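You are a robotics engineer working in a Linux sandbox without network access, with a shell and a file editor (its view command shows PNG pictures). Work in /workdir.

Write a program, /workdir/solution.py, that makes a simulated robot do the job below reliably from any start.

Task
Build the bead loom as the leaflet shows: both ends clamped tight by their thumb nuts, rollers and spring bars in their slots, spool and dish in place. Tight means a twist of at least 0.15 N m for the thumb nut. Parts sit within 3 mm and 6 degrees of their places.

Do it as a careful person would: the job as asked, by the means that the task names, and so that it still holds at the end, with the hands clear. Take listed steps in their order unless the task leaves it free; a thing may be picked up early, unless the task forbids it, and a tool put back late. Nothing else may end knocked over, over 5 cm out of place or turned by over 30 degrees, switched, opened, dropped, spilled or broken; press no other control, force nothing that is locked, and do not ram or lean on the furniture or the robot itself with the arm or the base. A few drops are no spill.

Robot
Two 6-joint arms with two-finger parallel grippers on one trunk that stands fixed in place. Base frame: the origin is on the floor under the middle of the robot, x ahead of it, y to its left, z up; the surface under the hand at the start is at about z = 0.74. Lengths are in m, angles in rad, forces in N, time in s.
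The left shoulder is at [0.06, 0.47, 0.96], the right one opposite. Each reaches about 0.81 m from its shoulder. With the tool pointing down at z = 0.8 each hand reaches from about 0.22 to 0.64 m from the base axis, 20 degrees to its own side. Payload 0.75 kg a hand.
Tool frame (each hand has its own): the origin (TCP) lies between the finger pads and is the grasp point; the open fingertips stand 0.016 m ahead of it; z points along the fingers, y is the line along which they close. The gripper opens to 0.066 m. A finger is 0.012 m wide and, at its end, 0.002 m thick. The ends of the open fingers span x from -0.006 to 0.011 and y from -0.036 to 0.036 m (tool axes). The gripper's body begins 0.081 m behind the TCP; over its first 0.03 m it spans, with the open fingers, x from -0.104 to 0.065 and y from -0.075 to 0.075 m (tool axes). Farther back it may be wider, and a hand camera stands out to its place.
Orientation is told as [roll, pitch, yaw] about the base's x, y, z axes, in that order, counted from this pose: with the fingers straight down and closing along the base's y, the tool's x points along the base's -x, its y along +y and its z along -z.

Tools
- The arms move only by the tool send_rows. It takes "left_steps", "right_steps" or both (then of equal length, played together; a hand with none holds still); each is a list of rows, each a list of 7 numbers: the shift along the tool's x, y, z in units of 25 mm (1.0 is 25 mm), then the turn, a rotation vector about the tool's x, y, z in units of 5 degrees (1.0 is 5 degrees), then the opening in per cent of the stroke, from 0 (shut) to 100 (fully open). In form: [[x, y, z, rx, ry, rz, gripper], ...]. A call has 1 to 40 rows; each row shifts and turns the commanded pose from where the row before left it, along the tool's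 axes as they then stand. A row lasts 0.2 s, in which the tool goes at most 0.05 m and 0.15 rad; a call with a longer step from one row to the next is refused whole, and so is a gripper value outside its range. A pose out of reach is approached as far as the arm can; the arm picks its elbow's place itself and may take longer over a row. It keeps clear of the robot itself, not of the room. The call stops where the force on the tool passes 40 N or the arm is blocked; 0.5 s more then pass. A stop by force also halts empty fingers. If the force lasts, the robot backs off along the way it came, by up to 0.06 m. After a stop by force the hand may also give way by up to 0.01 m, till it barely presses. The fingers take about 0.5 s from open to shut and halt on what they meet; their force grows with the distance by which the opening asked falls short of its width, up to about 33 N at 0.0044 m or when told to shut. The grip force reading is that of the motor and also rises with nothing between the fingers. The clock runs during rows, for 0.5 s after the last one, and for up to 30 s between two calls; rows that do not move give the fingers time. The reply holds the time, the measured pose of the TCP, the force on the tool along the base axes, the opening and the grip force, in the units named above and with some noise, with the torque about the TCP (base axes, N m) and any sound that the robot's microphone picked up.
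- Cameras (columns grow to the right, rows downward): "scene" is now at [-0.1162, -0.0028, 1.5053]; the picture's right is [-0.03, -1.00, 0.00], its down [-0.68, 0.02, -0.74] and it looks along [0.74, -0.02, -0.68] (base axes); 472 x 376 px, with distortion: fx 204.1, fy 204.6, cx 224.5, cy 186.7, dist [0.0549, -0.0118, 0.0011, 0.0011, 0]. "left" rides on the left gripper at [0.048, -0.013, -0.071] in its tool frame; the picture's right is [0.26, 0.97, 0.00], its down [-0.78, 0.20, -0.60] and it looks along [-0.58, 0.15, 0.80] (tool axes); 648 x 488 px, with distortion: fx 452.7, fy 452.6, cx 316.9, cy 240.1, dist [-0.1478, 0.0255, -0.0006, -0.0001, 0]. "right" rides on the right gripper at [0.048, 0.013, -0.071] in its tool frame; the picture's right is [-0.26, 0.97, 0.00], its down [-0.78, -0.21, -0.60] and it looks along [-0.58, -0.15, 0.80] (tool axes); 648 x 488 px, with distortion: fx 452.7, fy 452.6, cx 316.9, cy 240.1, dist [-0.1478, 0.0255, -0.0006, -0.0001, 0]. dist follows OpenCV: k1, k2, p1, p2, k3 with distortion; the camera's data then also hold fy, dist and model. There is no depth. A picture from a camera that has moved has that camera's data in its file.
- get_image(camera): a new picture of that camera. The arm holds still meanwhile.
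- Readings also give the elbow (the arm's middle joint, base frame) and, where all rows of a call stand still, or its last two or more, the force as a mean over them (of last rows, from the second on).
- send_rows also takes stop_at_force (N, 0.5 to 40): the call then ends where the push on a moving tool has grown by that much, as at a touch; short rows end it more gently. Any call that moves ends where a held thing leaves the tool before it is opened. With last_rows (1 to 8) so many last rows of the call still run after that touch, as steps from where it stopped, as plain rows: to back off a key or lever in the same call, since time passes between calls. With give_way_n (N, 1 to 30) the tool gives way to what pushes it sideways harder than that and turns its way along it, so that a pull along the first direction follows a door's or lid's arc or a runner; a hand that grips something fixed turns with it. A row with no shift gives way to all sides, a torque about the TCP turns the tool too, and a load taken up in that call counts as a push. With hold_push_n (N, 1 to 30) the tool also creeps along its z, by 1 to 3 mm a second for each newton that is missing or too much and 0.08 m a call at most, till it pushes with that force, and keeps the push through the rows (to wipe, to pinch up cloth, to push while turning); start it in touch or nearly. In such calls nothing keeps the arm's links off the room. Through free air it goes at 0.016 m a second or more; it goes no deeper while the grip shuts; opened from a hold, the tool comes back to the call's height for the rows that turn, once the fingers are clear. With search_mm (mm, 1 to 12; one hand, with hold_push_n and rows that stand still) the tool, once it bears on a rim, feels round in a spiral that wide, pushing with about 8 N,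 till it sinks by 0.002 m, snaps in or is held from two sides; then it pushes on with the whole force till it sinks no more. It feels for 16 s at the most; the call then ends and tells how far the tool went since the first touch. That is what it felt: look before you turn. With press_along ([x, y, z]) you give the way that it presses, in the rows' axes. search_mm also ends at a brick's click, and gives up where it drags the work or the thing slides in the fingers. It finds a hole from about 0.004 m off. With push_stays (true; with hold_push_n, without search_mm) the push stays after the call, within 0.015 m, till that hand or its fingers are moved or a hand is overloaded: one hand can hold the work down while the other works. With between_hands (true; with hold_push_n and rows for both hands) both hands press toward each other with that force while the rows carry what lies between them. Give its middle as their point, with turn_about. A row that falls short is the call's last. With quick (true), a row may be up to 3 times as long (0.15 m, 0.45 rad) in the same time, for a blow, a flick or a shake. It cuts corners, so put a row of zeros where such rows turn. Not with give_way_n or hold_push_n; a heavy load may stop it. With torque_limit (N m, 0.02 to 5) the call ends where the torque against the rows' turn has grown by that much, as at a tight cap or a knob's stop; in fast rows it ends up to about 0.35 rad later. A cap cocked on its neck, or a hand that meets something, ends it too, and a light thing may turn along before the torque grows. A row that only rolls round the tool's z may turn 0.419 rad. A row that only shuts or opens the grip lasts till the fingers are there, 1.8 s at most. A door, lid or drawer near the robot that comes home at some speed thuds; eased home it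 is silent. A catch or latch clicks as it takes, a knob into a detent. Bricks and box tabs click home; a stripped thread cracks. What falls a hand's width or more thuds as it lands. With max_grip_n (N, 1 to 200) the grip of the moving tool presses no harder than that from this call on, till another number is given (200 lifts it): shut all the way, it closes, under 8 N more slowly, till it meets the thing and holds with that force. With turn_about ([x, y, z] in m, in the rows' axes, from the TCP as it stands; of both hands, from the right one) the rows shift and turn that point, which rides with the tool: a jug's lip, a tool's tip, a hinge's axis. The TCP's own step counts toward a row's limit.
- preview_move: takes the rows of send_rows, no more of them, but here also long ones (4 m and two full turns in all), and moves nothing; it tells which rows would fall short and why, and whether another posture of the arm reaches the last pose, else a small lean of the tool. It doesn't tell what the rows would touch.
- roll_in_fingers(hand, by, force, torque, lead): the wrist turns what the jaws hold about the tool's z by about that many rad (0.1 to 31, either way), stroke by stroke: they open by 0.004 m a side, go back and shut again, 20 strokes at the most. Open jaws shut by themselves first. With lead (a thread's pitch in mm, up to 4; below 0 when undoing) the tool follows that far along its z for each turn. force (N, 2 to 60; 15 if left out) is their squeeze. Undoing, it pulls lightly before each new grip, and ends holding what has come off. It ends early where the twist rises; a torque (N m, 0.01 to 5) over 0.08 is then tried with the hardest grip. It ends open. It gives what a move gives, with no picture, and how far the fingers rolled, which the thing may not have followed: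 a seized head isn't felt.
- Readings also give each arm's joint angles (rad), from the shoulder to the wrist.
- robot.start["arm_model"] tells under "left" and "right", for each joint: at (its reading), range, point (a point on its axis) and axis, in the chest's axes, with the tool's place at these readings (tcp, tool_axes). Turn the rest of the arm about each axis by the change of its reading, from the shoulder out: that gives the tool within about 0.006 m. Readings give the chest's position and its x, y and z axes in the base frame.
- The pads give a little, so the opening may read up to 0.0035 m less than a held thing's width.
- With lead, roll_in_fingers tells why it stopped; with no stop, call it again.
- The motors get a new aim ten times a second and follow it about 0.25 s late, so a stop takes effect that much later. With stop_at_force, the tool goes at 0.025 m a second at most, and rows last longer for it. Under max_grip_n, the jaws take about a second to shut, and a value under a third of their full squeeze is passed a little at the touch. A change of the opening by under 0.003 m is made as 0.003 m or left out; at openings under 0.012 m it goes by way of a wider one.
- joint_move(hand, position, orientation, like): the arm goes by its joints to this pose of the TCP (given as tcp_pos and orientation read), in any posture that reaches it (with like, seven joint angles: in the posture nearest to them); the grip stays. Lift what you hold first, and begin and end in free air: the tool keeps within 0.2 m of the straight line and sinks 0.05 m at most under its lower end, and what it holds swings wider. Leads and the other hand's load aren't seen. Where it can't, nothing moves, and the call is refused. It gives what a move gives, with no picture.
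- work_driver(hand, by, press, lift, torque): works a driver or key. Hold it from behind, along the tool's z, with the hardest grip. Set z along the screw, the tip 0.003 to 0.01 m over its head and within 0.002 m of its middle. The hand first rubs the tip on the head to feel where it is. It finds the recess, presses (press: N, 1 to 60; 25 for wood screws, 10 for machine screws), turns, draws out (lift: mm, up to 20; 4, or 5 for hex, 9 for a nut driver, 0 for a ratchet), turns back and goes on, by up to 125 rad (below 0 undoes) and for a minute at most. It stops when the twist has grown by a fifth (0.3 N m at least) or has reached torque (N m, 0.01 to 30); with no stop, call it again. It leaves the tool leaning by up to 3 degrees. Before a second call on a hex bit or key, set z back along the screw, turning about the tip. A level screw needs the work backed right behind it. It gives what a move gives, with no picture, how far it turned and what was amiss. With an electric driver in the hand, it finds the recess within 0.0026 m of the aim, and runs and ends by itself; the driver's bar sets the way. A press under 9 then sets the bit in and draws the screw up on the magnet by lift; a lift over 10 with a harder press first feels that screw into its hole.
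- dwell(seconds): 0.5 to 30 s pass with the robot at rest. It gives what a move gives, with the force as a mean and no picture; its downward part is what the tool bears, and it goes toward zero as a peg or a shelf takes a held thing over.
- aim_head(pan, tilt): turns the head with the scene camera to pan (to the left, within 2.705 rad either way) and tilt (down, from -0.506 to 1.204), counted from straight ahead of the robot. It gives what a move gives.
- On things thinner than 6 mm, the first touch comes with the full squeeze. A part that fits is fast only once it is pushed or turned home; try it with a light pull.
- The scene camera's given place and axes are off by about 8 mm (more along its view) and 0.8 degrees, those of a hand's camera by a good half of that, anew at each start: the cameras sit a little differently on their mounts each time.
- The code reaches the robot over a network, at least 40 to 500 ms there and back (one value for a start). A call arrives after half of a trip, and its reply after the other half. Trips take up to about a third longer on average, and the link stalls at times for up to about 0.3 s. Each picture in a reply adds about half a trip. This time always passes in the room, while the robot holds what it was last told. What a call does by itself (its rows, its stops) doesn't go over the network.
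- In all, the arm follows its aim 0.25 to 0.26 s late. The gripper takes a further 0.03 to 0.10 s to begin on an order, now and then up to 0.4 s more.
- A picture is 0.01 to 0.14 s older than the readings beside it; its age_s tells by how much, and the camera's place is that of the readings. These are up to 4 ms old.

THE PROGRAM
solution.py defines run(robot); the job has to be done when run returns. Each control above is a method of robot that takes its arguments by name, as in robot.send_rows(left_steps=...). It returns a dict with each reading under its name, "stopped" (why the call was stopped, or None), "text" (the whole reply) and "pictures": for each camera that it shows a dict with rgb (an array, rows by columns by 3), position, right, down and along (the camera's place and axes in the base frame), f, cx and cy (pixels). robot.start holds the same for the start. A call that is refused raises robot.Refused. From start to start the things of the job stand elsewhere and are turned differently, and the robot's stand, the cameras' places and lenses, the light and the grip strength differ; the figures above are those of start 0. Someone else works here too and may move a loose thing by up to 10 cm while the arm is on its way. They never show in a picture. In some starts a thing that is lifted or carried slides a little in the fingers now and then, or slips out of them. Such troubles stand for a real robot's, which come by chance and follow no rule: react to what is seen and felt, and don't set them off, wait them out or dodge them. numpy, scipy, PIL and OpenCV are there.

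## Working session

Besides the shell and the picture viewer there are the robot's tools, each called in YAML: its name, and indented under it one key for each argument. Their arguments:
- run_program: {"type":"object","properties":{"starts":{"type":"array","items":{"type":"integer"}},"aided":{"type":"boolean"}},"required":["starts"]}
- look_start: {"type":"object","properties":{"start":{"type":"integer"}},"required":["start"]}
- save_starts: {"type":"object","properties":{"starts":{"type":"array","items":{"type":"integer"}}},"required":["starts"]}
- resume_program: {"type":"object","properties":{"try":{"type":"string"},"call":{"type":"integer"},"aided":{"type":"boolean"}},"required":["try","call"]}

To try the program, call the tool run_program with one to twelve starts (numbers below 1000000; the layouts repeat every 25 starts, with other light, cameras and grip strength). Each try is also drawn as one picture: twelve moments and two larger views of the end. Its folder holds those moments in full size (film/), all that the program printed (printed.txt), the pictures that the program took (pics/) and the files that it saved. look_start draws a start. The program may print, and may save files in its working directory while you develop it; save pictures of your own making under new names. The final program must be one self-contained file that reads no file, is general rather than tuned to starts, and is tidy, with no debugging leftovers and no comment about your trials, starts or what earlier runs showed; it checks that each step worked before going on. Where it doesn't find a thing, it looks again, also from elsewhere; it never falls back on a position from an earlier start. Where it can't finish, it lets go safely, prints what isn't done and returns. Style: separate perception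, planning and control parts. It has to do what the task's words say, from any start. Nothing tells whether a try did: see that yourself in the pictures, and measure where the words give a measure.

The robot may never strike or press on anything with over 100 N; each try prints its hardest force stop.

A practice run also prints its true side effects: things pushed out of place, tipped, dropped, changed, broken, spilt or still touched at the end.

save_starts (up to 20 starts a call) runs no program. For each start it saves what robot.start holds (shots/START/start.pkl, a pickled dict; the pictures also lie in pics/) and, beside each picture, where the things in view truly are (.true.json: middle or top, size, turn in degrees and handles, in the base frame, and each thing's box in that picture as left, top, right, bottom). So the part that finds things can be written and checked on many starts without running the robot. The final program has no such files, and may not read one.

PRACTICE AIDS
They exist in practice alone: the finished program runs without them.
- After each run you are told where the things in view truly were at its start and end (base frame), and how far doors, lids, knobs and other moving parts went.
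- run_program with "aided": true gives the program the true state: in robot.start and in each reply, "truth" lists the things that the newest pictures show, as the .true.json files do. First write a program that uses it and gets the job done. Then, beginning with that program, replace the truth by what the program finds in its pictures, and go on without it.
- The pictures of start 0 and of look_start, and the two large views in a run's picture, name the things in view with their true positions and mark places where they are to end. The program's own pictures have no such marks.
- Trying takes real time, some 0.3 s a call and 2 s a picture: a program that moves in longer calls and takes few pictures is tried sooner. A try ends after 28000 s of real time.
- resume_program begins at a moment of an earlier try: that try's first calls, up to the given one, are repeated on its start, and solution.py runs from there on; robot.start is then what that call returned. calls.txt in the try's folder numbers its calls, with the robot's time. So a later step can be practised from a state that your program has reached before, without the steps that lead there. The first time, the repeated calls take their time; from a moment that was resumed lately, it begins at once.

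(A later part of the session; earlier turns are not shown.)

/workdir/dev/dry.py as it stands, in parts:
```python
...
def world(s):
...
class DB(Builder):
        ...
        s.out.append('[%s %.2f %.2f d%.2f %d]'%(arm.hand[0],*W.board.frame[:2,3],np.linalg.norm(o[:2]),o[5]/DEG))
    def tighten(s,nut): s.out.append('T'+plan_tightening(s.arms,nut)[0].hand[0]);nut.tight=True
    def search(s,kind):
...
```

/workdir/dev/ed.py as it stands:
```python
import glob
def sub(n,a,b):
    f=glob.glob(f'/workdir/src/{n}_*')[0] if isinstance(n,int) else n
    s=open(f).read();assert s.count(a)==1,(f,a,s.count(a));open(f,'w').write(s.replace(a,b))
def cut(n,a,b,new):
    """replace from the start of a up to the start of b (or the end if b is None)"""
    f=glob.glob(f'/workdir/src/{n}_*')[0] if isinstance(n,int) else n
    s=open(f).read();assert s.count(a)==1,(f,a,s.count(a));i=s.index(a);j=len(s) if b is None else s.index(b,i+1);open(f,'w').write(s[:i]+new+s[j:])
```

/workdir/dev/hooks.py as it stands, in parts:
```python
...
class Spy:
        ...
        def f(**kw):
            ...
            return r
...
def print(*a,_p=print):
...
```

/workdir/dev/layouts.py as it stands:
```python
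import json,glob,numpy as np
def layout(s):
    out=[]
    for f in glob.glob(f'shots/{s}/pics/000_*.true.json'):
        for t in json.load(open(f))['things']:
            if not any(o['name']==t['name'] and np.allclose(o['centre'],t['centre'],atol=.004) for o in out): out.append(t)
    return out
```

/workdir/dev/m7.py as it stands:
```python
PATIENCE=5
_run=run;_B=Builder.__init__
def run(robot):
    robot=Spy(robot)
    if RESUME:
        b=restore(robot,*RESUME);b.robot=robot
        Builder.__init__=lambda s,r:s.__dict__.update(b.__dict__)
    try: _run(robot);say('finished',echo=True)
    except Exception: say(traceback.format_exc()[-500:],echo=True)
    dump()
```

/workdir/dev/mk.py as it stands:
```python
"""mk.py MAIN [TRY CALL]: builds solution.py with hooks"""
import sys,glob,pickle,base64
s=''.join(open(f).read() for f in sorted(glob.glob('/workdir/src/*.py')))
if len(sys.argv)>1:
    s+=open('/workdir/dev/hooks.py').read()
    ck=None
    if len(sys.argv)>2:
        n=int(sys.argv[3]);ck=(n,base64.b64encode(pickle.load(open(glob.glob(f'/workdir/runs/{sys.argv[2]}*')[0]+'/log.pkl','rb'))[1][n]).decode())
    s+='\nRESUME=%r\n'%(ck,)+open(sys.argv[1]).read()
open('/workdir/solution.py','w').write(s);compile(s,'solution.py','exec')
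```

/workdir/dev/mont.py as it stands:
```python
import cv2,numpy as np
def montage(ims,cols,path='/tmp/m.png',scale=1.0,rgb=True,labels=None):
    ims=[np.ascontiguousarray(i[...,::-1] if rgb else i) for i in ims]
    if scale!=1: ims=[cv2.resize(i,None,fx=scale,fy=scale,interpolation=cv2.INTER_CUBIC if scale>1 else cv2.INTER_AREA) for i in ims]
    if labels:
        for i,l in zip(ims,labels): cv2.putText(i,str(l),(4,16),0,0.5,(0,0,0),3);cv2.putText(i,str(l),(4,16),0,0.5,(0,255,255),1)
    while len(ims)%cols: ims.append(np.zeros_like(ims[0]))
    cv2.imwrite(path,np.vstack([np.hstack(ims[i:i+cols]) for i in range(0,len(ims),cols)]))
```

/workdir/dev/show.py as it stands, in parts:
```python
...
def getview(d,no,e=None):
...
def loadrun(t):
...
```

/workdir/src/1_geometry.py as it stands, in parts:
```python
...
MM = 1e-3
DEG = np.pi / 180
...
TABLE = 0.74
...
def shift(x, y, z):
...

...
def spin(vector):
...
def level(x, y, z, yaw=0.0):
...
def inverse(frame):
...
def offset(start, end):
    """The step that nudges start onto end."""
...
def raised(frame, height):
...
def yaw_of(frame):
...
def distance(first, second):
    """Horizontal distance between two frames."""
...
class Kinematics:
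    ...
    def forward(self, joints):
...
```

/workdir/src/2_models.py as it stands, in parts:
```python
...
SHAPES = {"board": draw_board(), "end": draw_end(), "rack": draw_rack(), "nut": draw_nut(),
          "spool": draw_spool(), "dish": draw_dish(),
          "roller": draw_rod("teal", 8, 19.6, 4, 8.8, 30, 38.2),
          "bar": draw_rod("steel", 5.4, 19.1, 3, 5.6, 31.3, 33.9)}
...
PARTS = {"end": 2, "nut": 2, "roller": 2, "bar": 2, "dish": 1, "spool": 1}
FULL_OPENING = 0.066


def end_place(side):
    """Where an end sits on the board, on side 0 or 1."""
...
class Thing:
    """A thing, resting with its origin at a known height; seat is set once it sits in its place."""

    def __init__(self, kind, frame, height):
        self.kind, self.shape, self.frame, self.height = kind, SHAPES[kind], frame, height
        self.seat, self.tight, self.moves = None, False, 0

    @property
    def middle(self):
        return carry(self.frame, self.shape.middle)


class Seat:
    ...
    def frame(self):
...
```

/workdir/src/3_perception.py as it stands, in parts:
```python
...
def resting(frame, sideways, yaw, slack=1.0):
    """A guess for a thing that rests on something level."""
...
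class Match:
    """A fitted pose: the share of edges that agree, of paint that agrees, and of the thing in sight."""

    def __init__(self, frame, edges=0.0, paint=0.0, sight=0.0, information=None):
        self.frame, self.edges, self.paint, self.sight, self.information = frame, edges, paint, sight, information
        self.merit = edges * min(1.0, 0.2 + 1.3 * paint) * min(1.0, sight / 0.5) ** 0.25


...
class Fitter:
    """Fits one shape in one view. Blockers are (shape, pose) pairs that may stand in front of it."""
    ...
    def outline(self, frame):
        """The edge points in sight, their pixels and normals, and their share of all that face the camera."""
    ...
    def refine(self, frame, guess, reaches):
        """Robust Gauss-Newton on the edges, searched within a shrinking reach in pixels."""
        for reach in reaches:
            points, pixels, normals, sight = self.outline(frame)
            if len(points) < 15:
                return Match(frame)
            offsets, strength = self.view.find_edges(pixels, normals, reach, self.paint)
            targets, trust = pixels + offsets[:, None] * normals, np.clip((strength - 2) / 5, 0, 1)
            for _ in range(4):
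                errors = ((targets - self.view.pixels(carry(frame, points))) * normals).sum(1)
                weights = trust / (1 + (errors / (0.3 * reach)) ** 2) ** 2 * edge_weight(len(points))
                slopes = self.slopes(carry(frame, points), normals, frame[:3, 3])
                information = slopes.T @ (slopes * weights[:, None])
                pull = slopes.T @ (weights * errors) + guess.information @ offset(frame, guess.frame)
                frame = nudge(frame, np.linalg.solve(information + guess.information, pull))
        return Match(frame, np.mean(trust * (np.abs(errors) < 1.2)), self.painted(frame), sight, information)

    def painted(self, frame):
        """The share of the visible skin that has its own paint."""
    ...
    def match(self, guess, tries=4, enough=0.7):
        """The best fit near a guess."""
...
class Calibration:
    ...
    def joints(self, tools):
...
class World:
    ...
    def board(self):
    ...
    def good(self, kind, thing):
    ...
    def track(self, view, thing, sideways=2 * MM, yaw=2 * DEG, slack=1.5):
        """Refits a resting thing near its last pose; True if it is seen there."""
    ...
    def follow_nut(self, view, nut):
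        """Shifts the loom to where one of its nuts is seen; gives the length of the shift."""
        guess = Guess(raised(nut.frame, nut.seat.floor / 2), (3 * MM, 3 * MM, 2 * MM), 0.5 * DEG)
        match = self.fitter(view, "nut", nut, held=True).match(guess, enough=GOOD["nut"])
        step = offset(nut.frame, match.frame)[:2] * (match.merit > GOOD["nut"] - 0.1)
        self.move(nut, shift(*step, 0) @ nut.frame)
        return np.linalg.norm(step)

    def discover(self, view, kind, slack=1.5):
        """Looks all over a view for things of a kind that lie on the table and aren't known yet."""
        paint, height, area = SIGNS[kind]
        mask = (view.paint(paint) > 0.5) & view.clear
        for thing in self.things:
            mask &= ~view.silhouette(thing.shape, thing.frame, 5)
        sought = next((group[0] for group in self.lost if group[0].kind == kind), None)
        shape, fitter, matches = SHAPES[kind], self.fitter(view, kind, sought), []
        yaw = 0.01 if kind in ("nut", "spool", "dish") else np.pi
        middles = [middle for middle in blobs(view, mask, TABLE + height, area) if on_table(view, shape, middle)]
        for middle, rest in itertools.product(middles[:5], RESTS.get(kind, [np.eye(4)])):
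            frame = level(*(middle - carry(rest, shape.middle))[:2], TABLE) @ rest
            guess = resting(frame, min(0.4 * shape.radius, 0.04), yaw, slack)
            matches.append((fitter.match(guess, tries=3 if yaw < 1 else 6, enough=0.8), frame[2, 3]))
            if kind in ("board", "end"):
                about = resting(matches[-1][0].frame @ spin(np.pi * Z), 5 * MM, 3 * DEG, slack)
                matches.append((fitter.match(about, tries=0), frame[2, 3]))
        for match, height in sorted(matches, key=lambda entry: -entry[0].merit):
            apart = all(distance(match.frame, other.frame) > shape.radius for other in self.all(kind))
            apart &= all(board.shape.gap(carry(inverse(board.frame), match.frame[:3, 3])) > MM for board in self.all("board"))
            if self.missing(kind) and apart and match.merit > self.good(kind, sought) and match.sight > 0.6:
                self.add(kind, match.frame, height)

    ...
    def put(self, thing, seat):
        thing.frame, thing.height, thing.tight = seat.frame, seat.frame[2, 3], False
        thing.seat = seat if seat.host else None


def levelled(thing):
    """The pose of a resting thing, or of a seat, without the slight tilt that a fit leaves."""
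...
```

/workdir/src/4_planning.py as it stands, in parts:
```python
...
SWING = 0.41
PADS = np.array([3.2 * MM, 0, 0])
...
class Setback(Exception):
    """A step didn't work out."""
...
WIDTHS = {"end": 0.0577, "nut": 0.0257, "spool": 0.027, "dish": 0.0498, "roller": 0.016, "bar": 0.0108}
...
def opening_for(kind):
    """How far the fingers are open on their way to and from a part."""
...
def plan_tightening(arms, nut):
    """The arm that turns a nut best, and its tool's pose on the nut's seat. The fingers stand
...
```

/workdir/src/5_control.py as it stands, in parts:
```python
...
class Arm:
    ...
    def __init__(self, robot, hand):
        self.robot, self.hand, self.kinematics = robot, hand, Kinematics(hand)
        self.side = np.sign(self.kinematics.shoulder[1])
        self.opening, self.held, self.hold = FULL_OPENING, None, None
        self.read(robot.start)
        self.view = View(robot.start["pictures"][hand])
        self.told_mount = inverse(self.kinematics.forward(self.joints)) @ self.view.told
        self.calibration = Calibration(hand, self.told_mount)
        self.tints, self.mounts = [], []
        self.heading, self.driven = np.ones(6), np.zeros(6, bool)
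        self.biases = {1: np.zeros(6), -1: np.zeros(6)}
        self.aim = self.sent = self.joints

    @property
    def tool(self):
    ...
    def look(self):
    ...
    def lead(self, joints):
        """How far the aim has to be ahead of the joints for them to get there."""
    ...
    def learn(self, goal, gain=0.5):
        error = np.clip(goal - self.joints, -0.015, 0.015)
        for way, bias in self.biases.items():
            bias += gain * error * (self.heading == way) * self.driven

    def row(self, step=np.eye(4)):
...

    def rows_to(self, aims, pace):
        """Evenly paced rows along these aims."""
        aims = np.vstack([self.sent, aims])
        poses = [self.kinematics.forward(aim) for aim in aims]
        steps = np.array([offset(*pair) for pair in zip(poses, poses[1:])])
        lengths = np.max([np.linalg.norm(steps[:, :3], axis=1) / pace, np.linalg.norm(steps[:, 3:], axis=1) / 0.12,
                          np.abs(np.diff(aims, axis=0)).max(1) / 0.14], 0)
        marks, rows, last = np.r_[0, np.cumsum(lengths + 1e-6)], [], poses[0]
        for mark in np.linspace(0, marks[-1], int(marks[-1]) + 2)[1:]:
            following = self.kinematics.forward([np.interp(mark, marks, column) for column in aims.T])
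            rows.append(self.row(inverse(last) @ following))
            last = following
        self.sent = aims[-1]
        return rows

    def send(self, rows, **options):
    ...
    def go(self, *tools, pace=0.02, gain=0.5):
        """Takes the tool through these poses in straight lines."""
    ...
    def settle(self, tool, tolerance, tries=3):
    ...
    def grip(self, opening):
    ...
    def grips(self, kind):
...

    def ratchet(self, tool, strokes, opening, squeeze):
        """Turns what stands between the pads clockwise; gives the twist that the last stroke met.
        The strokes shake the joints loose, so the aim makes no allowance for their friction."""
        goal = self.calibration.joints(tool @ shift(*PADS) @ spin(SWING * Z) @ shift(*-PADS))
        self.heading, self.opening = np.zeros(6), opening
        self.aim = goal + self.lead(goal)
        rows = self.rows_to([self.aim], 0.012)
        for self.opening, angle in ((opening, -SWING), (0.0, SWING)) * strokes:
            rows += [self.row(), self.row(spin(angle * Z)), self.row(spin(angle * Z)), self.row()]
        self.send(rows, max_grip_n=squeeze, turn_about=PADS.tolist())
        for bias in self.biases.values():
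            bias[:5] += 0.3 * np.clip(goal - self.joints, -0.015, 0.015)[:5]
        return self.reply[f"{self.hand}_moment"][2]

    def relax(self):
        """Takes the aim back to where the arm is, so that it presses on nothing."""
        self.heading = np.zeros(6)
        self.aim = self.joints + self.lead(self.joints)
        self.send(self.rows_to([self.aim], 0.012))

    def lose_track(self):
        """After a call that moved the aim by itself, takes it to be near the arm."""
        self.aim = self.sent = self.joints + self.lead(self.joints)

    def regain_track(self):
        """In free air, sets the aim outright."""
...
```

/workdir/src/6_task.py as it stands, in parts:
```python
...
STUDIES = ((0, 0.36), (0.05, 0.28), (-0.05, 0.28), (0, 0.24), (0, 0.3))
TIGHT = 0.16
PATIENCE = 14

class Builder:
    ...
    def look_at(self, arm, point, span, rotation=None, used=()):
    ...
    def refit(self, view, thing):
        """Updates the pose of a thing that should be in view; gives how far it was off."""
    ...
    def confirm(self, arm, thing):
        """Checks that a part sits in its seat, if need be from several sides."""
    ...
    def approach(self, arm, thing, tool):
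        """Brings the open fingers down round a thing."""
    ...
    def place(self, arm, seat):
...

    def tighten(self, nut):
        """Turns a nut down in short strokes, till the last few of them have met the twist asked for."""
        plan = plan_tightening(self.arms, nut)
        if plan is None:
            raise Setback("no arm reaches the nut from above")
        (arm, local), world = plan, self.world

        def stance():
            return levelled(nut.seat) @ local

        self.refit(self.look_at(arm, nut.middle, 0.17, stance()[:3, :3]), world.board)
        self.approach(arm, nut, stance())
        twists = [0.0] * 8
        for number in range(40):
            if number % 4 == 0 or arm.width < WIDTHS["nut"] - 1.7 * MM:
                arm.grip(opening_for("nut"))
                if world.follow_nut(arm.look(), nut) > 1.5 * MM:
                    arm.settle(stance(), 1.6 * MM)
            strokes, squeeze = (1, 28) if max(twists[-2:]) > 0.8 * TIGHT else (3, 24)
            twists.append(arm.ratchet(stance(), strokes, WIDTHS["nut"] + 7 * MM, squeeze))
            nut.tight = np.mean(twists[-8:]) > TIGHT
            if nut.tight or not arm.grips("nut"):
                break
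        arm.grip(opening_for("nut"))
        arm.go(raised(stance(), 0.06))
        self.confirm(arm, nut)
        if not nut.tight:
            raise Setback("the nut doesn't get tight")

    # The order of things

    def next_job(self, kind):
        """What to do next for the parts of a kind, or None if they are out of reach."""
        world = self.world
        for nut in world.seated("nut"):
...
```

```bash
cd /workdir && cat dev/lib.py | head -40; cat > dev/an16.py <<'E'
from show import *
for t in sys.argv[1:]:
    d,L=loadrun(t);F=[e for e in L if e['tag']=='fit'];last=None;ims=[]
    for e in F:
        if e['kind'].startswith('loom') and e['merit']>.45:
            if last is not None and last.get('in'): print('   next loom',e['no'],'%.2f'%e['merit'],offset(last['frame'],e['frame'])[[0,1,5]]/[MM,MM,DEG])
            last=dict(e)
        if e['kind']=='nut' and e['held'] and e['width']>.035 and last:
            v=getview(d,e['no'],e);f=Fitter(v,SHAPES[last['kind']],[(SHAPES['nut'],e['frame'])])
            fr=last['frame'];g=resting(level(*fr[:2,3],TABLE,yaw_of(fr)),4*MM,3*DEG,1.5);m=f.match(g,enough=.5,tries=0)
            print(t,e['no'],'m%.2f e%.2f p%.2f s%.2f'%(m.merit,m.edges,m.paint,m.sight),(offset(fr,m.frame)[[0,1,5]]/[MM,MM,DEG]).round(1),len(f.outline(m.frame)[0]),'nut',(offset(e['guess'],e['frame'])[:2]/MM).round(1))
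            last['frame']=m.frame;last['in']=1
E
cd dev && python an16.py 024_start13 024_start16 024_start10
```

```text
import sys,pickle,time,json,glob
sys.path.insert(0,'/workdir/dev')
from mont import montage
for f in sorted(glob.glob('/workdir/src/[1-6]_*.py')): exec(compile(open(f).read(),f,'exec'))
np.set_printoptions(precision=2,suppress=True,linewidth=180)
LOOMS={'loom'+''.join(map(str,s)):draw_loom(s) for s in[(),(0,),(1,),(0,1)]};SHAPES.update(LOOMS);GOOD.update({k:.5 for k in LOOMS})
def reading(r,h): return pose(Rotation.from_euler('xyz',r[h+'_orientation']).as_matrix()@TOOL_DOWN,r[h+'_tcp_pos'])
def drawfit(v,shape,T,im=None,scale=1,col=(0,255,0),ft=None):
    if im is None: im=np.uint8(np.clip(cv2.resize(v.image,None,fx=scale,fy=scale,interpolation=cv2.INTER_CUBIC),0,255))
    P,A=shape.contour(carry(inverse(T),v.camera[:3,3]));W=carry(T,P);uv=v.pixels(W);d=unit(v.pixels(carry(T,P+1e-4*A))-uv)
    ok=ft.in_sight(W) if ft else v.look_up(v.covered,uv)
    for u,t in zip((uv[ok]+.5)*scale-.5,d[ok]*1.1*scale): cv2.line(im,tuple(np.int32((u-t)*16)),tuple(np.int32((u+t)*16)),col,1,cv2.LINE_AA,4)
    return im
def bundle(fitters,Ts,guesses,make,par,free,iters=3):
    from scipy.optimize import least_squares
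    from scipy.spatial import cKDTree
    par=dict(par);Ts=list(Ts);nf=len(free)
    for it in range(iters):
        sh=make(**par);dsh=[make(**{**par,k:par[k]+.002}) for k in free];data=[]
        for i,f in enumerate(fitters):
            f.shape=sh;v=f.view;Ts[i]=T=f.refine(Ts[i],guesses[i],(4,3,2)).frame;eye=carry(inverse(T),v.camera[:3,3])
            P,A=sh.contour(eye);ok=f.in_sight(carry(T,P));P,A=P[ok],A[ok];dP=[]
            for d in dsh:
                Q=d.contour(eye)[0];dd,j=cKDTree(Q).query(P);dP.append((Q[j]-P)*(dd<1e-5*5)[:,None]/.002)
            uv=v.pixels(carry(T,P));n=unit(v.pixels(carry(T,P+1e-4*A))-uv)[:,::-1]*[-1,1];off,st=v.find_edges(uv,n,4,f.paint)
            data.append((P,np.array(dP),uv+off[:,None]*n,n,np.sqrt(np.clip((st-2)/5,0,1))))
        def res(x):
            o=[x[:nf]*.3]
            for i,(P,dP,tg,n,w) in enumerate(data):
                T=nudge(Ts[i],x[nf+6*i:][:6]*1e-3);g=guesses[i]
                o+=[w*((tg-fitters[i].view.pixels(carry(T,P+np.tensordot(x[:nf],dP,1))))*n).sum(1),g.axes.T@offset(g.frame,T)/g.spread*.5]
            return np.concatenate(o)
        r=least_squares(res,np.zeros(nf+6*len(Ts)),loss='cauchy',f_scale=.6,max_nfev=20)
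        for k,d in zip(free,r.x): par[k]+=d
        Ts=[nudge(T,r.x[nf+6*i:][:6]*1e-3) for i,T in enumerate(Ts)]
    print({k:round(float(x),3) for k,x in par.items()},'med %.2f'%np.median(np.abs(r.fun)))
    return par,Ts
def mkview(pic,h,told,cal,width=.066,tint=None):
    v=View(pic);v.hand=h;v.joints=cal.kinematics.solve(v.told@inverse(told));v.place(cal,fingers(width))
    v.tint=tint or v.table_tint();return v
024_start13 178 m0.64 e0.74 p0.76 s0.28 [ 0.1 -0.2  0.1] 288 nut [0.2 0.2]
024_start13 184 m0.62 e0.77 p0.70 s0.22 [ 1.  -1.7 -0. ] 226 nut [ 0.8 -1.3]
024_start13 191 m0.61 e0.76 p0.73 s0.21 [-0.2 -0.8  0. ] 213 nut [-0.2 -1.5]
024_start13 198 m0.62 e0.77 p0.74 s0.21 [-0.3 -1.8 -0. ] 218 nut [-0.4 -1.5]
024_start13 206 m0.62 e0.77 p0.71 s0.20 [-0.2 -1.9 -0.1] 211 nut [-0.4 -1.6]
024_start13 214 m0.66 e0.81 p0.70 s0.22 [-0.3 -1.4 -0.1] 226 nut [-0.3 -1.5]
   next loom 221 0.82 [-1.05 -0.11 -0.52]
024_start13 255 m0.54 e0.67 p0.85 s0.22 [ 0.5 -0.3  0. ] 228 nut [ 0.5 -0.3]
024_start13 261 m0.45 e0.57 p0.90 s0.19 [-1.3 -1.1 -0.8] 198 nut [-0.3 -2.1]
024_start13 268 m0.44 e0.55 p0.88 s0.20 [-1.  -3.1 -0.3] 214 nut [-0.7 -3. ]
024_start13 277 m0.49 e0.61 p0.83 s0.21 [ 0.1 -2.  -0.7] 218 nut [ 0.3 -1.8]
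024_start13 284 m0.49 e0.60 p0.81 s0.22 [-1.3 -2.8 -0.6] 229 nut [-0.7 -3. ]
   next loom 495 0.86 [ 2.33 -3.64 -0.51]
024_start16 181 m0.64 e0.75 p0.92 s0.27 [0.3 0.  0.1] 281 nut [ 0.3 -0.2]
024_start16 187 m0.65 e0.84 p0.95 s0.18 [ 1.2  0.3 -0.3] 191 nut [1.4 0.7]
024_start16 196 m0.63 e0.81 p0.91 s0.17 [ 1.7  0.1 -0.6] 185 nut [1.1 0.5]
024_start16 202 m0.63 e0.81 p0.97 s0.18 [2.7 0.6 0.1] 192 nut [2.6 0.7]
024_start16 209 m0.59 e0.78 p0.96 s0.17 [ 0.7  0.5 -0.6] 170 nut [0.6 1. ]
   next loom 217 0.80 [ 1.28 -0.48  0.2 ]
024_start16 252 m0.57 e0.65 p0.85 s0.31 [-0.   0.5  0. ] 330 nut [0.1 0.3]
024_start16 258 m0.61 e0.74 p0.87 s0.24 [3.  0.9 0.2] 245 nut [3.  1.6]
024_start16 267 m0.62 e0.75 p0.90 s0.23 [ 3.1  0.8 -0. ] 239 nut [ 1.6 -0.2]
024_start16 276 m0.59 e0.72 p0.89 s0.23 [1.4 0.3 0.2] 237 nut [2.3 1.1]
024_start16 283 m0.57 e0.68 p0.88 s0.24 [2.4 0.4 0.3] 253 nut [2.4 0.7]
   next loom 292 0.81 [ 2.28  0.01 -0.54]
024_start10 182 m0.59 e0.68 p0.67 s0.28 [ 0.   0.1 -0. ] 292 nut [ 0.7 -0.4]
024_start10 188 m0.70 e0.85 p0.84 s0.23 [ 0.1 -2.1 -0.3] 232 nut [-1.1 -1.8]
024_start10 197 m0.44 e0.54 p0.74 s0.22 [ 0.4 -0.2  0. ] 229 nut [-1.4 -1.1]
024_start10 206 m0.46 e0.56 p0.74 s0.22 [-2.3 -0.2  0. ] 229 nut [-2.3 -0.5]
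024_start10 213 m0.47 e0.59 p0.74 s0.22 [-1.4 -1.3 -0.7] 223 nut [-1.6 -0.3]
024_start10 220 m0.48 e0.59 p0.72 s0.22 [-1.4 -1.1 -0.4] 228 nut [-1.8 -0.9]
   next loom 228 0.75 [-2.42 -0.74 -0.22]
024_start10 261 m0.47 e0.53 p0.87 s0.31 [-0.1  0.1 -0.1] 317 nut [0.1 0.3]
024_start10 267 m0.53 e0.67 p0.91 s0.20 [ 2.7  1.1 -0.2] 210 nut [3.1 0.9]
024_start10 275 m0.50 e0.63 p0.88 s0.20 [3.1 0.6 0.1] 206 nut [2.6 0.7]
024_start10 284 m0.51 e0.65 p0.91 s0.20 [2.6 0.5 0. ] 206 nut [2.6 0.3]
024_start10 292 m0.52 e0.64 p0.86 s0.21 [3.4 0.3 0.3] 220 nut [3.2 0.7]
024_start10 300 m0.54 e0.67 p0.88 s0.20 [2.2 1.  0.3] 210 nut [1.9 1.1]
024_start10 307 m0.55 e0.68 p0.87 s0.21 [ 1.9  0.2 -0.2] 218 nut [1.7 0. ]
024_start10 314 m0.53 e0.67 p0.89 s0.20 [ 1.2 -0.1 -0.2] 207 nut [ 1.8 -0.2]
024_start10 323 m0.52 e0.64 p0.88 s0.21 [ 0.9  0.5 -0.3] 214 nut [1.2 0.1]
024_start10 329 m0.53 e0.65 p0.81 s0.23 [ 0.9  0.1 -0.2] 233 nut [ 1.  -0.1]
   next loom 337 0.76 [0.66 0.24 0.23]
024_start10 378 m0.45 e0.51 p0.89 s0.29 [-0.2  0.5 -0.1] 298 nut [0.1 0.5]
024_start10 384 m0.56 e0.68 p0.84 s0.23 [ 2.4  0.6 -0.5] 234 nut [ 2.5 -0.1]
   next loom 395 0.80 [ 1.64 -0.88  0.06]
```

```bash
cd /workdir && grep -H -i "left the tool\|leaves the tool\|slip\|thud" runs/*/log.txt | cut -c1-260 | head -30; echo; grep -H "SETBACK" runs/02[34]*/log.txt runs/019*/log.txt | cut -c1-150
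```

```text
runs/017_start2/log.txt:323 733s send_rows {'max_grip_n': 32} stopped: stopped in row 8 (left hand): the held thing left the tool; the commanded pose is now the measured one ["left joints allow a turn about the tool's z of: [3.84, -2.094]", 'stopped in row 8 (
runs/017_start2/log.txt:<run_path>.Setback: the left arm was stopped: stopped in row 8 (left hand): the held thing left the tool; the commanded pose is now the measured one
runs/019_start10/log.txt:339 743s send_rows {'max_grip_n': 28} stopped: stopped in row 11 (left hand): the held thing left the tool; the commanded pose is now the measured one ["left joints allow a turn about the tool's z of: [4.014, -2.094]", 'stopped in row 
runs/019_start10/log.txt:339 743s SETBACK the left arm was stopped: stopped in row 11 (left hand): the held thing left the tool; the commanded pose is now the measured one
runs/024_start12/log.txt:63 136s send_rows {} stopped: stopped in row 4 (left hand): the held thing left the tool; the commanded pose is now the measured one ["left joints allow a turn about the tool's z of: [1.571, -4.538]", 'stopped in row 4 (left hand): the
runs/024_start12/log.txt:63 136s SETBACK the left arm was stopped: stopped in row 4 (left hand): the held thing left the tool; the commanded pose is now the measured one
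runs/024_start6/log.txt:428 883s send_rows {'max_grip_n': 24, 'turn_about': [0.0032, 0.0, 0.0]} stopped: stopped in row 20 (left hand): the held thing left the tool; the commanded pose is now the measured one ["left joints allow a turn about the tool's z of: [
runs/024_start6/log.txt:428 883s SETBACK the left arm was stopped: stopped in row 20 (left hand): the held thing left the tool; the commanded pose is now the measured one

runs/024_start10/log.txt:337 785s SETBACK the nut doesn't get tight
runs/024_start10/log.txt:527 1086s SETBACK the board isn't where it was
runs/024_start10/log.txt:554 1139s SETBACK the board isn't where it was
runs/024_start12/log.txt:63 136s SETBACK the left arm was stopped: stopped in row 4 (left hand): the held thing left the tool; the commanded pose is n
runs/024_start12/log.txt:191 296s SETBACK the fingers missed the nut
runs/024_start12/log.txt:197 303s SETBACK the nut isn't where it was
runs/024_start13/log.txt:354 775s SETBACK the roller isn't in its place
runs/024_start13/log.txt:417 876s SETBACK the bar isn't in its place
runs/024_start13/log.txt:430 900s SETBACK the fingers missed the bar
runs/024_start13/log.txt:443 918s SETBACK the fingers missed the bar
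runs/024_start13/log.txt:520 1025s SETBACK the bar or its place is out of reach
runs/024_start13/log.txt:524 1029s SETBACK the bar or its place is out of reach
runs/024_start6/log.txt:271 520s SETBACK the board isn't where it was
runs/024_start6/log.txt:411 862s SETBACK the nut doesn't get tight
runs/024_start6/log.txt:428 883s SETBACK the left arm was stopped: stopped in row 20 (left hand): the held thing left the tool; the commanded pose is 
runs/024_start6/log.txt:516 1078s SETBACK the nut doesn't get tight
runs/024_start6/log.txt:595 1242s SETBACK the nut doesn't get tight
runs/024_start8/log.txt:176 392s SETBACK the nut doesn't get tight
runs/019_start0/log.txt:284 618s SETBACK the left arm was stopped: stopped in row 11 (left hand): the force on the tool passed its limit at 40 N (the 
runs/019_start0/log.txt:290 626s SETBACK the board isn't where it was
runs/019_start0/log.txt:297 645s SETBACK the left arm was stopped: stopped in row 27 (left hand): the force on the tool passed its limit at 46 N (the 
runs/019_start0/log.txt:302 655s SETBACK the left arm was stopped: stopped in row 23 (left hand): the force on the tool passed its limit at 40 N (the 
runs/019_start0/log.txt:307 665s SETBACK the left arm was stopped: stopped in row 23 (left hand): the force on the tool passed its limit at 54 N (the 
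runs/019_start0/log.txt:312 676s SETBACK the left arm was stopped: stopped in row 23 (left hand): the force on the tool passed its limit at 40 N (the 
runs/019_start10/log.txt:118 202s SETBACK the end isn't seen between the fingers
runs/019_start10/log.txt:123 212s SETBACK the end isn't seen between the fingers
runs/019_start10/log.txt:128 219s SETBACK the end isn't seen between the fingers
runs/019_start10/log.txt:133 226s SETBACK the end isn't seen between the fingers
runs/019_start10/log.txt:264 525s SETBACK the nut isn't where it was
runs/019_start10/log.txt:339 743s SETBACK the left arm was stopped: stopped in row 11 (left hand): the held thing left the tool; the commanded pose is
runs/019_start11/log.txt:274 616s SETBACK the left arm was stopped: stopped in row 7 (left hand): the arm was blocked (hand on something outside); the
runs/019_start11/log.txt:280 622s SETBACK the end isn't where it was
runs/019_start11/log.txt:286 630s SETBACK the board isn't where it was
runs/019_start11/log.txt:295 648s SETBACK the end isn't where it was
runs/019_start11/log.txt:302 660s SETBACK the board isn't where it was
runs/019_start11/log.txt:310 674s SETBACK the board isn't where it was
runs/019_start15/log.txt:251 554s SETBACK the nut isn't in its place
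runs/019_start15/log.txt:263 579s SETBACK the fingers missed the nut
runs/019_start15/log.txt:269 584s SETBACK the nut isn't where it was
runs/019_start15/log.txt:307 656s SETBACK the board isn't where it was
runs/019_start15/log.txt:319 685s SETBACK the board isn't where it was
runs/019_start15/log.txt:327 698s SETBACK the board isn't where it was
runs/019_start17/log.txt:127 227s SETBACK the end isn't where it was
runs/019_start17/log.txt:340 780s SETBACK the left arm was stopped: stopped in row 11 (left hand): the force on the tool passed its limit at 45 N (the
runs/019_start17/log.txt:346 792s SETBACK the end isn't where it was
runs/019_start17/log.txt:352 809s SETBACK the end isn't where it was
runs/019_start17/log.txt:358 817s SETBACK the board isn't where it was
runs/019_start17/log.txt:366 829s SETBACK the board isn't where it was
runs/019_start6/log.txt:305 561s SETBACK the board isn't where it was
runs/019_start6/log.txt:313 575s SETBACK the end isn't where it was
runs/019_start6/log.txt:320 586s SETBACK the end isn't where it was
runs/019_start6/log.txt:326 592s SETBACK the board isn't where it was
runs/019_start6/log.txt:334 606s SETBACK the end or its place is out of reach
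runs/019_start6/log.txt:338 610s SETBACK the end or its place is out of reach
runs/019_start8/log.txt:234 493s SETBACK the fingers missed the nut
```

```bash
cd /workdir/dev && cp -r ../src /workdir/src_bak_024 && cat > e7.py <<'E'
from ed import *
# control
sub(5,'''        error = np.clip(goal - self.joints, -0.015, 0.015)
        for way, bias in self.biases.items():
            bias += gain * error * (self.heading == way) * self.driven
''','''        error = np.clip(goal - self.joints, -0.015, 0.015)
        for way, bias in self.biases.items():
            bias[:] = np.clip(bias + gain * error * (self.heading != -way) * self.driven, -0.03, 0.03)
''')
sub(5,'''    def rows_to(self, aims, pace):
        """Evenly paced rows along these aims."""
        aims = np.vstack([self.sent, aims])
        poses = [self.kinematics.forward(aim) for aim in aims]
''','''    def rows_to(self, aims, pace, pivot=(0, 0, 0)):
        """Evenly paced rows along these aims, for a pivot that rides with the tool."""
        aims = np.vstack([self.sent, aims])
        poses = [self.kinematics.forward(aim) @ shift(*pivot) for aim in aims]
''')
sub(5,'''            rows.append(self.row(inverse(last) @ following))
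            last = following
''','''            rows.append(self.row(inverse(last) @ following @ shift(*pivot)))
            last = following @ shift(*pivot)
''')
cut(5,'    def ratchet(','    def relax(','''    def ratchet(self, tool, strokes, slowness, opening):
        """Turns what stands between the pads clockwise; gives the twist that the last stroke met.
        The strokes shake the joints loose, so the aim makes no allowance for their friction."""
        goal = self.calibration.joints(tool @ shift(*PADS) @ spin(SWING * Z) @ shift(*-PADS))
        self.heading, self.driven, self.opening = np.zeros(6), np.arange(6) < 5, opening
        self.aim = goal + self.lead(goal)
        rows = self.rows_to([self.aim], 0.012, PADS)
        for self.opening, angle, count in ((opening, -2 * SWING, 2), (0.0, 2 * SWING, 2 * slowness)) * strokes:
            rows += [self.row()] + [self.row(spin(angle / count * Z))] * count + [self.row()]
        self.send(rows, max_grip_n=28, turn_about=PADS.tolist())
        self.learn(goal, 0.3)
        return self.reply[f"{self.hand}_moment"][2]

''')
sub(5,'''        """After a call that moved the aim by itself, takes it to be near the arm."""
''','''        """After a call that moved the aim by itself, takes it to be near the arm."""
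        self.biases = {way: np.zeros(6) for way in (1, -1)}
''')
sub(5,'''        self.biases = {1: np.zeros(6), -1: np.zeros(6)}
        self.aim = self.sent = self.joints
''','''        self.biases = {way: np.zeros(6) for way in (1, -1)}
        self.aim = self.sent = self.joints
''')
# models
sub(2,'''    """A thing, resting with its origin at a known height; seat is set once it sits in its place."""
''','''    """A thing, resting with its origin at a known height; seat is set once it sits in its place.
    A nut's effort sums up the twist that its strokes have met beyond that of a free thread."""
''')
sub(2,'''        self.seat, self.tight, self.moves = None, False, 0
''','''        self.seat, self.effort, self.moves = None, 0.0, 0

    @property
    def tight(self):
        return self.effort > TIGHTENING
''')
sub(2,'FULL_OPENING = 0.066\n','FULL_OPENING = 0.066\nFREE_TWIST = 0.08\nTIGHTENING = 0.36\n')
sub(3,'thing.frame, thing.height, thing.tight = seat.frame, seat.frame[2, 3], False','thing.frame, thing.height, thing.effort = seat.frame, seat.frame[2, 3], 0.0')
# perception
sub(3,'''    """A fitted pose: the share of edges that agree, of paint that agrees, and of the thing in sight."""

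    def __init__(self, frame, edges=0.0, paint=0.0, sight=0.0, information=None):
        self.frame, self.edges, self.paint, self.sight, self.information = frame, edges, paint, sight, information
        self.merit = edges * min(1.0, 0.2 + 1.3 * paint) * min(1.0, sight / 0.5) ** 0.25
''','''    """A fitted pose: the share of edges that agree, of paint that agrees, and of the thing in sight,
    and the number of edge points that it rests on."""

    def __init__(self, frame, edges=0.0, paint=0.0, sight=0.0, count=0, information=None):
        self.frame, self.edges, self.paint, self.sight, self.information = frame, edges, paint, sight, information
        self.merit = edges * min(1.0, 0.2 + 1.3 * paint) * min(1.0, max(sight / 0.5, count / 250)) ** 0.25
''')
sub(3,'self.painted(frame), sight, information)','self.painted(frame), sight, len(points), information)')
sub(3,'''        """Shifts the loom to where one of its nuts is seen; gives the length of the shift."""
''','''        """Shifts the loom to where one of its nuts is seen; gives the length of the shift."""
        before = nut.frame
        self.track(view, self.board, 4 * MM, 3 * DEG)
''')
sub(3,'''        return np.linalg.norm(step)
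''','''        return distance(before, nut.frame)
''')
sub(3,'match.merit > self.good(kind, sought) and match.sight > 0.6:','match.merit > self.good(kind, sought) and match.sight > sight:')
sub(3,'''        yaw = 0.01 if kind in ("nut", "spool", "dish") else np.pi
''','''        yaw, sight = 0.01 if kind in ("nut", "spool", "dish") else np.pi, 0.45 if sought else 0.6
''')
# task
sub(6,'TIGHT = 0.16\n','')
cut(6,'    def tighten(','    # The order of things','''    def tighten(self, nut):
        """Spins a nut down in short strokes, and draws it up in slow ones once it resists."""
        plan = plan_tightening(self.arms, nut)
        if plan is None:
            raise Setback("no arm reaches the nut from above")
        (arm, local), world = plan, self.world

        def stance():
            return levelled(nut.seat) @ local

        self.refit(self.look_at(arm, nut.middle, 0.17, stance()[:3, :3]), world.board)
        self.approach(arm, nut, stance())
        for number in range(60):
            resists = nut.effort > FREE_TWIST ** 2
            if number % (2 if resists else 4) == 0 or arm.width < WIDTHS["nut"] - 1.7 * MM:
                arm.grip(opening_for("nut"))
                if world.follow_nut(arm.look(), nut) > 4 * MM:
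                    arm.settle(stance(), 1.6 * MM)
            twist = arm.ratchet(stance(), *((1, 15) if resists else (3, 1)), WIDTHS["nut"] + 7 * MM)
            if not arm.grips("nut"):
                break
            nut.effort = max(0.0, nut.effort + twist * abs(twist) - FREE_TWIST ** 2)
            if nut.tight:
                break
        arm.grip(opening_for("nut"))
        arm.go(raised(stance(), 0.06))
        arm.regain_track()
        self.refit(self.look_at(arm, world.board.middle, 0.3), world.board)
        self.confirm(arm, nut)
        if not nut.tight:
            raise Setback("the nut doesn't get tight")

''')
E
PYTHONPATH=. python e7.py && cat dry.py && cd .. && python dev/mk.py dev/m7.py && timeout 500 python dev/dry.py 3 2>&1 | tail -20
```

```text
from lib import *
from layouts import layout
NM={'bead loom board':'board','bead loom end':'end','thumb nut':'nut','warp spool':'spool','bead dish':'dish'}
class FA:
    def __init__(s,h):
        s.hand=h;s.calibration=Calibration(h,np.eye(4));s.held=None;s.width=.066;s.kinematics=Kinematics(h)
        s.joints=s.calibration.joints(pose(TOOL_DOWN,[.3,.4 if h=='left' else -.4,.98]))
def world(s):
    L=layout(s);W=World()
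    for t in L:
        if t['name'] in NM: W.add(NM[t['name']],level(*t['centre'][:2],TABLE,t['yaw']*DEG))
    R=[t for t in L if t['name']=='warp roller'];B=[t for t in L if t['name']=='spring bar'];yaw=R[0]['yaw']*DEG
    d=np.array([np.cos(yaw),np.sin(yaw)]);c=np.mean([t['centre'][:2] for t in R],0)
    sg=np.sign((np.mean([t['centre'][:2] for t in B],0)-c)@d) or 1;c=c+sg*.019*d
    rack=W.add('rack',level(*c,TABLE,yaw))
    for x,k in zip(RACK_SLOTS,['roller','bar']*2): W.add(k,rack.frame@level(sg*x*MM,0,.016 if k=='roller' else .015,np.pi/2))
    W.clutter.distances=np.where(np.abs(W.clutter.points[...,1]-.08)<.2,.7,.9)-W.clutter.points[...,0]
    return W
class DB(Builder):
    def __init__(s,W): s.world=W;s.arms=[FA(h) for h in HANDS];s.out=[]
    def carry_out(s,m):
        c,f=plan_stance(s.world,m.arm,m.thing,m.seat.frame,m.grip.local);lean=np.degrees(np.arcsin(m.grip.local[0,2]))
        s.out.append('%s%s%s%.1f/%d'%(m.arm.hand[0].upper(),m.thing.kind[:2]+'*'*bool(m.grip.risk),'' if m.seat.host else '>(%.2f %.2f)'%tuple(f[:2,3]),m.cost,round(lean)))
        s.world.put(m.thing,m.seat)
    def slide_board(s,arm,e,grip,goal):
        W=s.world;b=W.board.frame;W.move(W.board,goal);o=offset(b,W.board.frame)
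        s.out.append('[%s %.2f %.2f d%.2f %d]'%(arm.hand[0],*W.board.frame[:2,3],np.linalg.norm(o[:2]),o[5]/DEG))
    def tighten(s,nut): s.out.append('T'+plan_tightening(s.arms,nut)[0].hand[0]);nut.tight=True
    def search(s,kind):
        s.out.append('?'+kind);raise Setback('missing')
if __name__=='__main__':
  for s in map(int,sys.argv[1:]) if sys.argv[1:] else range(25):
    b=DB(world(s));t0=time.time()
    try:
        for i in range(24):
            if not b.undone(): break
            b.advance()
    except Setback as e: b.out.append('!!! %s'%e)
    print(s,'%.0fs'%(time.time()-t0),' '.join(b.out),flush=True)
Traceback (most recent call last):
  File "/workdir/dev/dry.py", line 37, in <module>
    b.advance()
    ~~~~~~~~~^^
  File "/workdir/src/6_task.py", line 328, in advance
    return job()
  File "/workdir/dev/dry.py", line 28, in tighten
    def tighten(s,nut): s.out.append('T'+plan_tightening(s.arms,nut)[0].hand[0]);nut.tight=True
                                                                                 ^^^^^^^^^
AttributeError: property 'tight' of 'Thing' object has no setter
```

```bash
cd /workdir && sed -i 's/nut.tight=True/nut.effort=1/' dev/dry.py && timeout 500 python dev/dry.py 3 2>&1 | tail -5; python dev/mk.py dev/m7.py
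```

```text
3 5s Ren1.6/0 [r 0.39 0.05 d0.08 7] Len1.5/0 Rnu0.3/0 Tr Rnu1.4/28 Tl Lro1.1/8 Lro1.1/8 Lba0.8/8 Lba0.9/8 Rsp1.2/40 Rdi2.8/45
```

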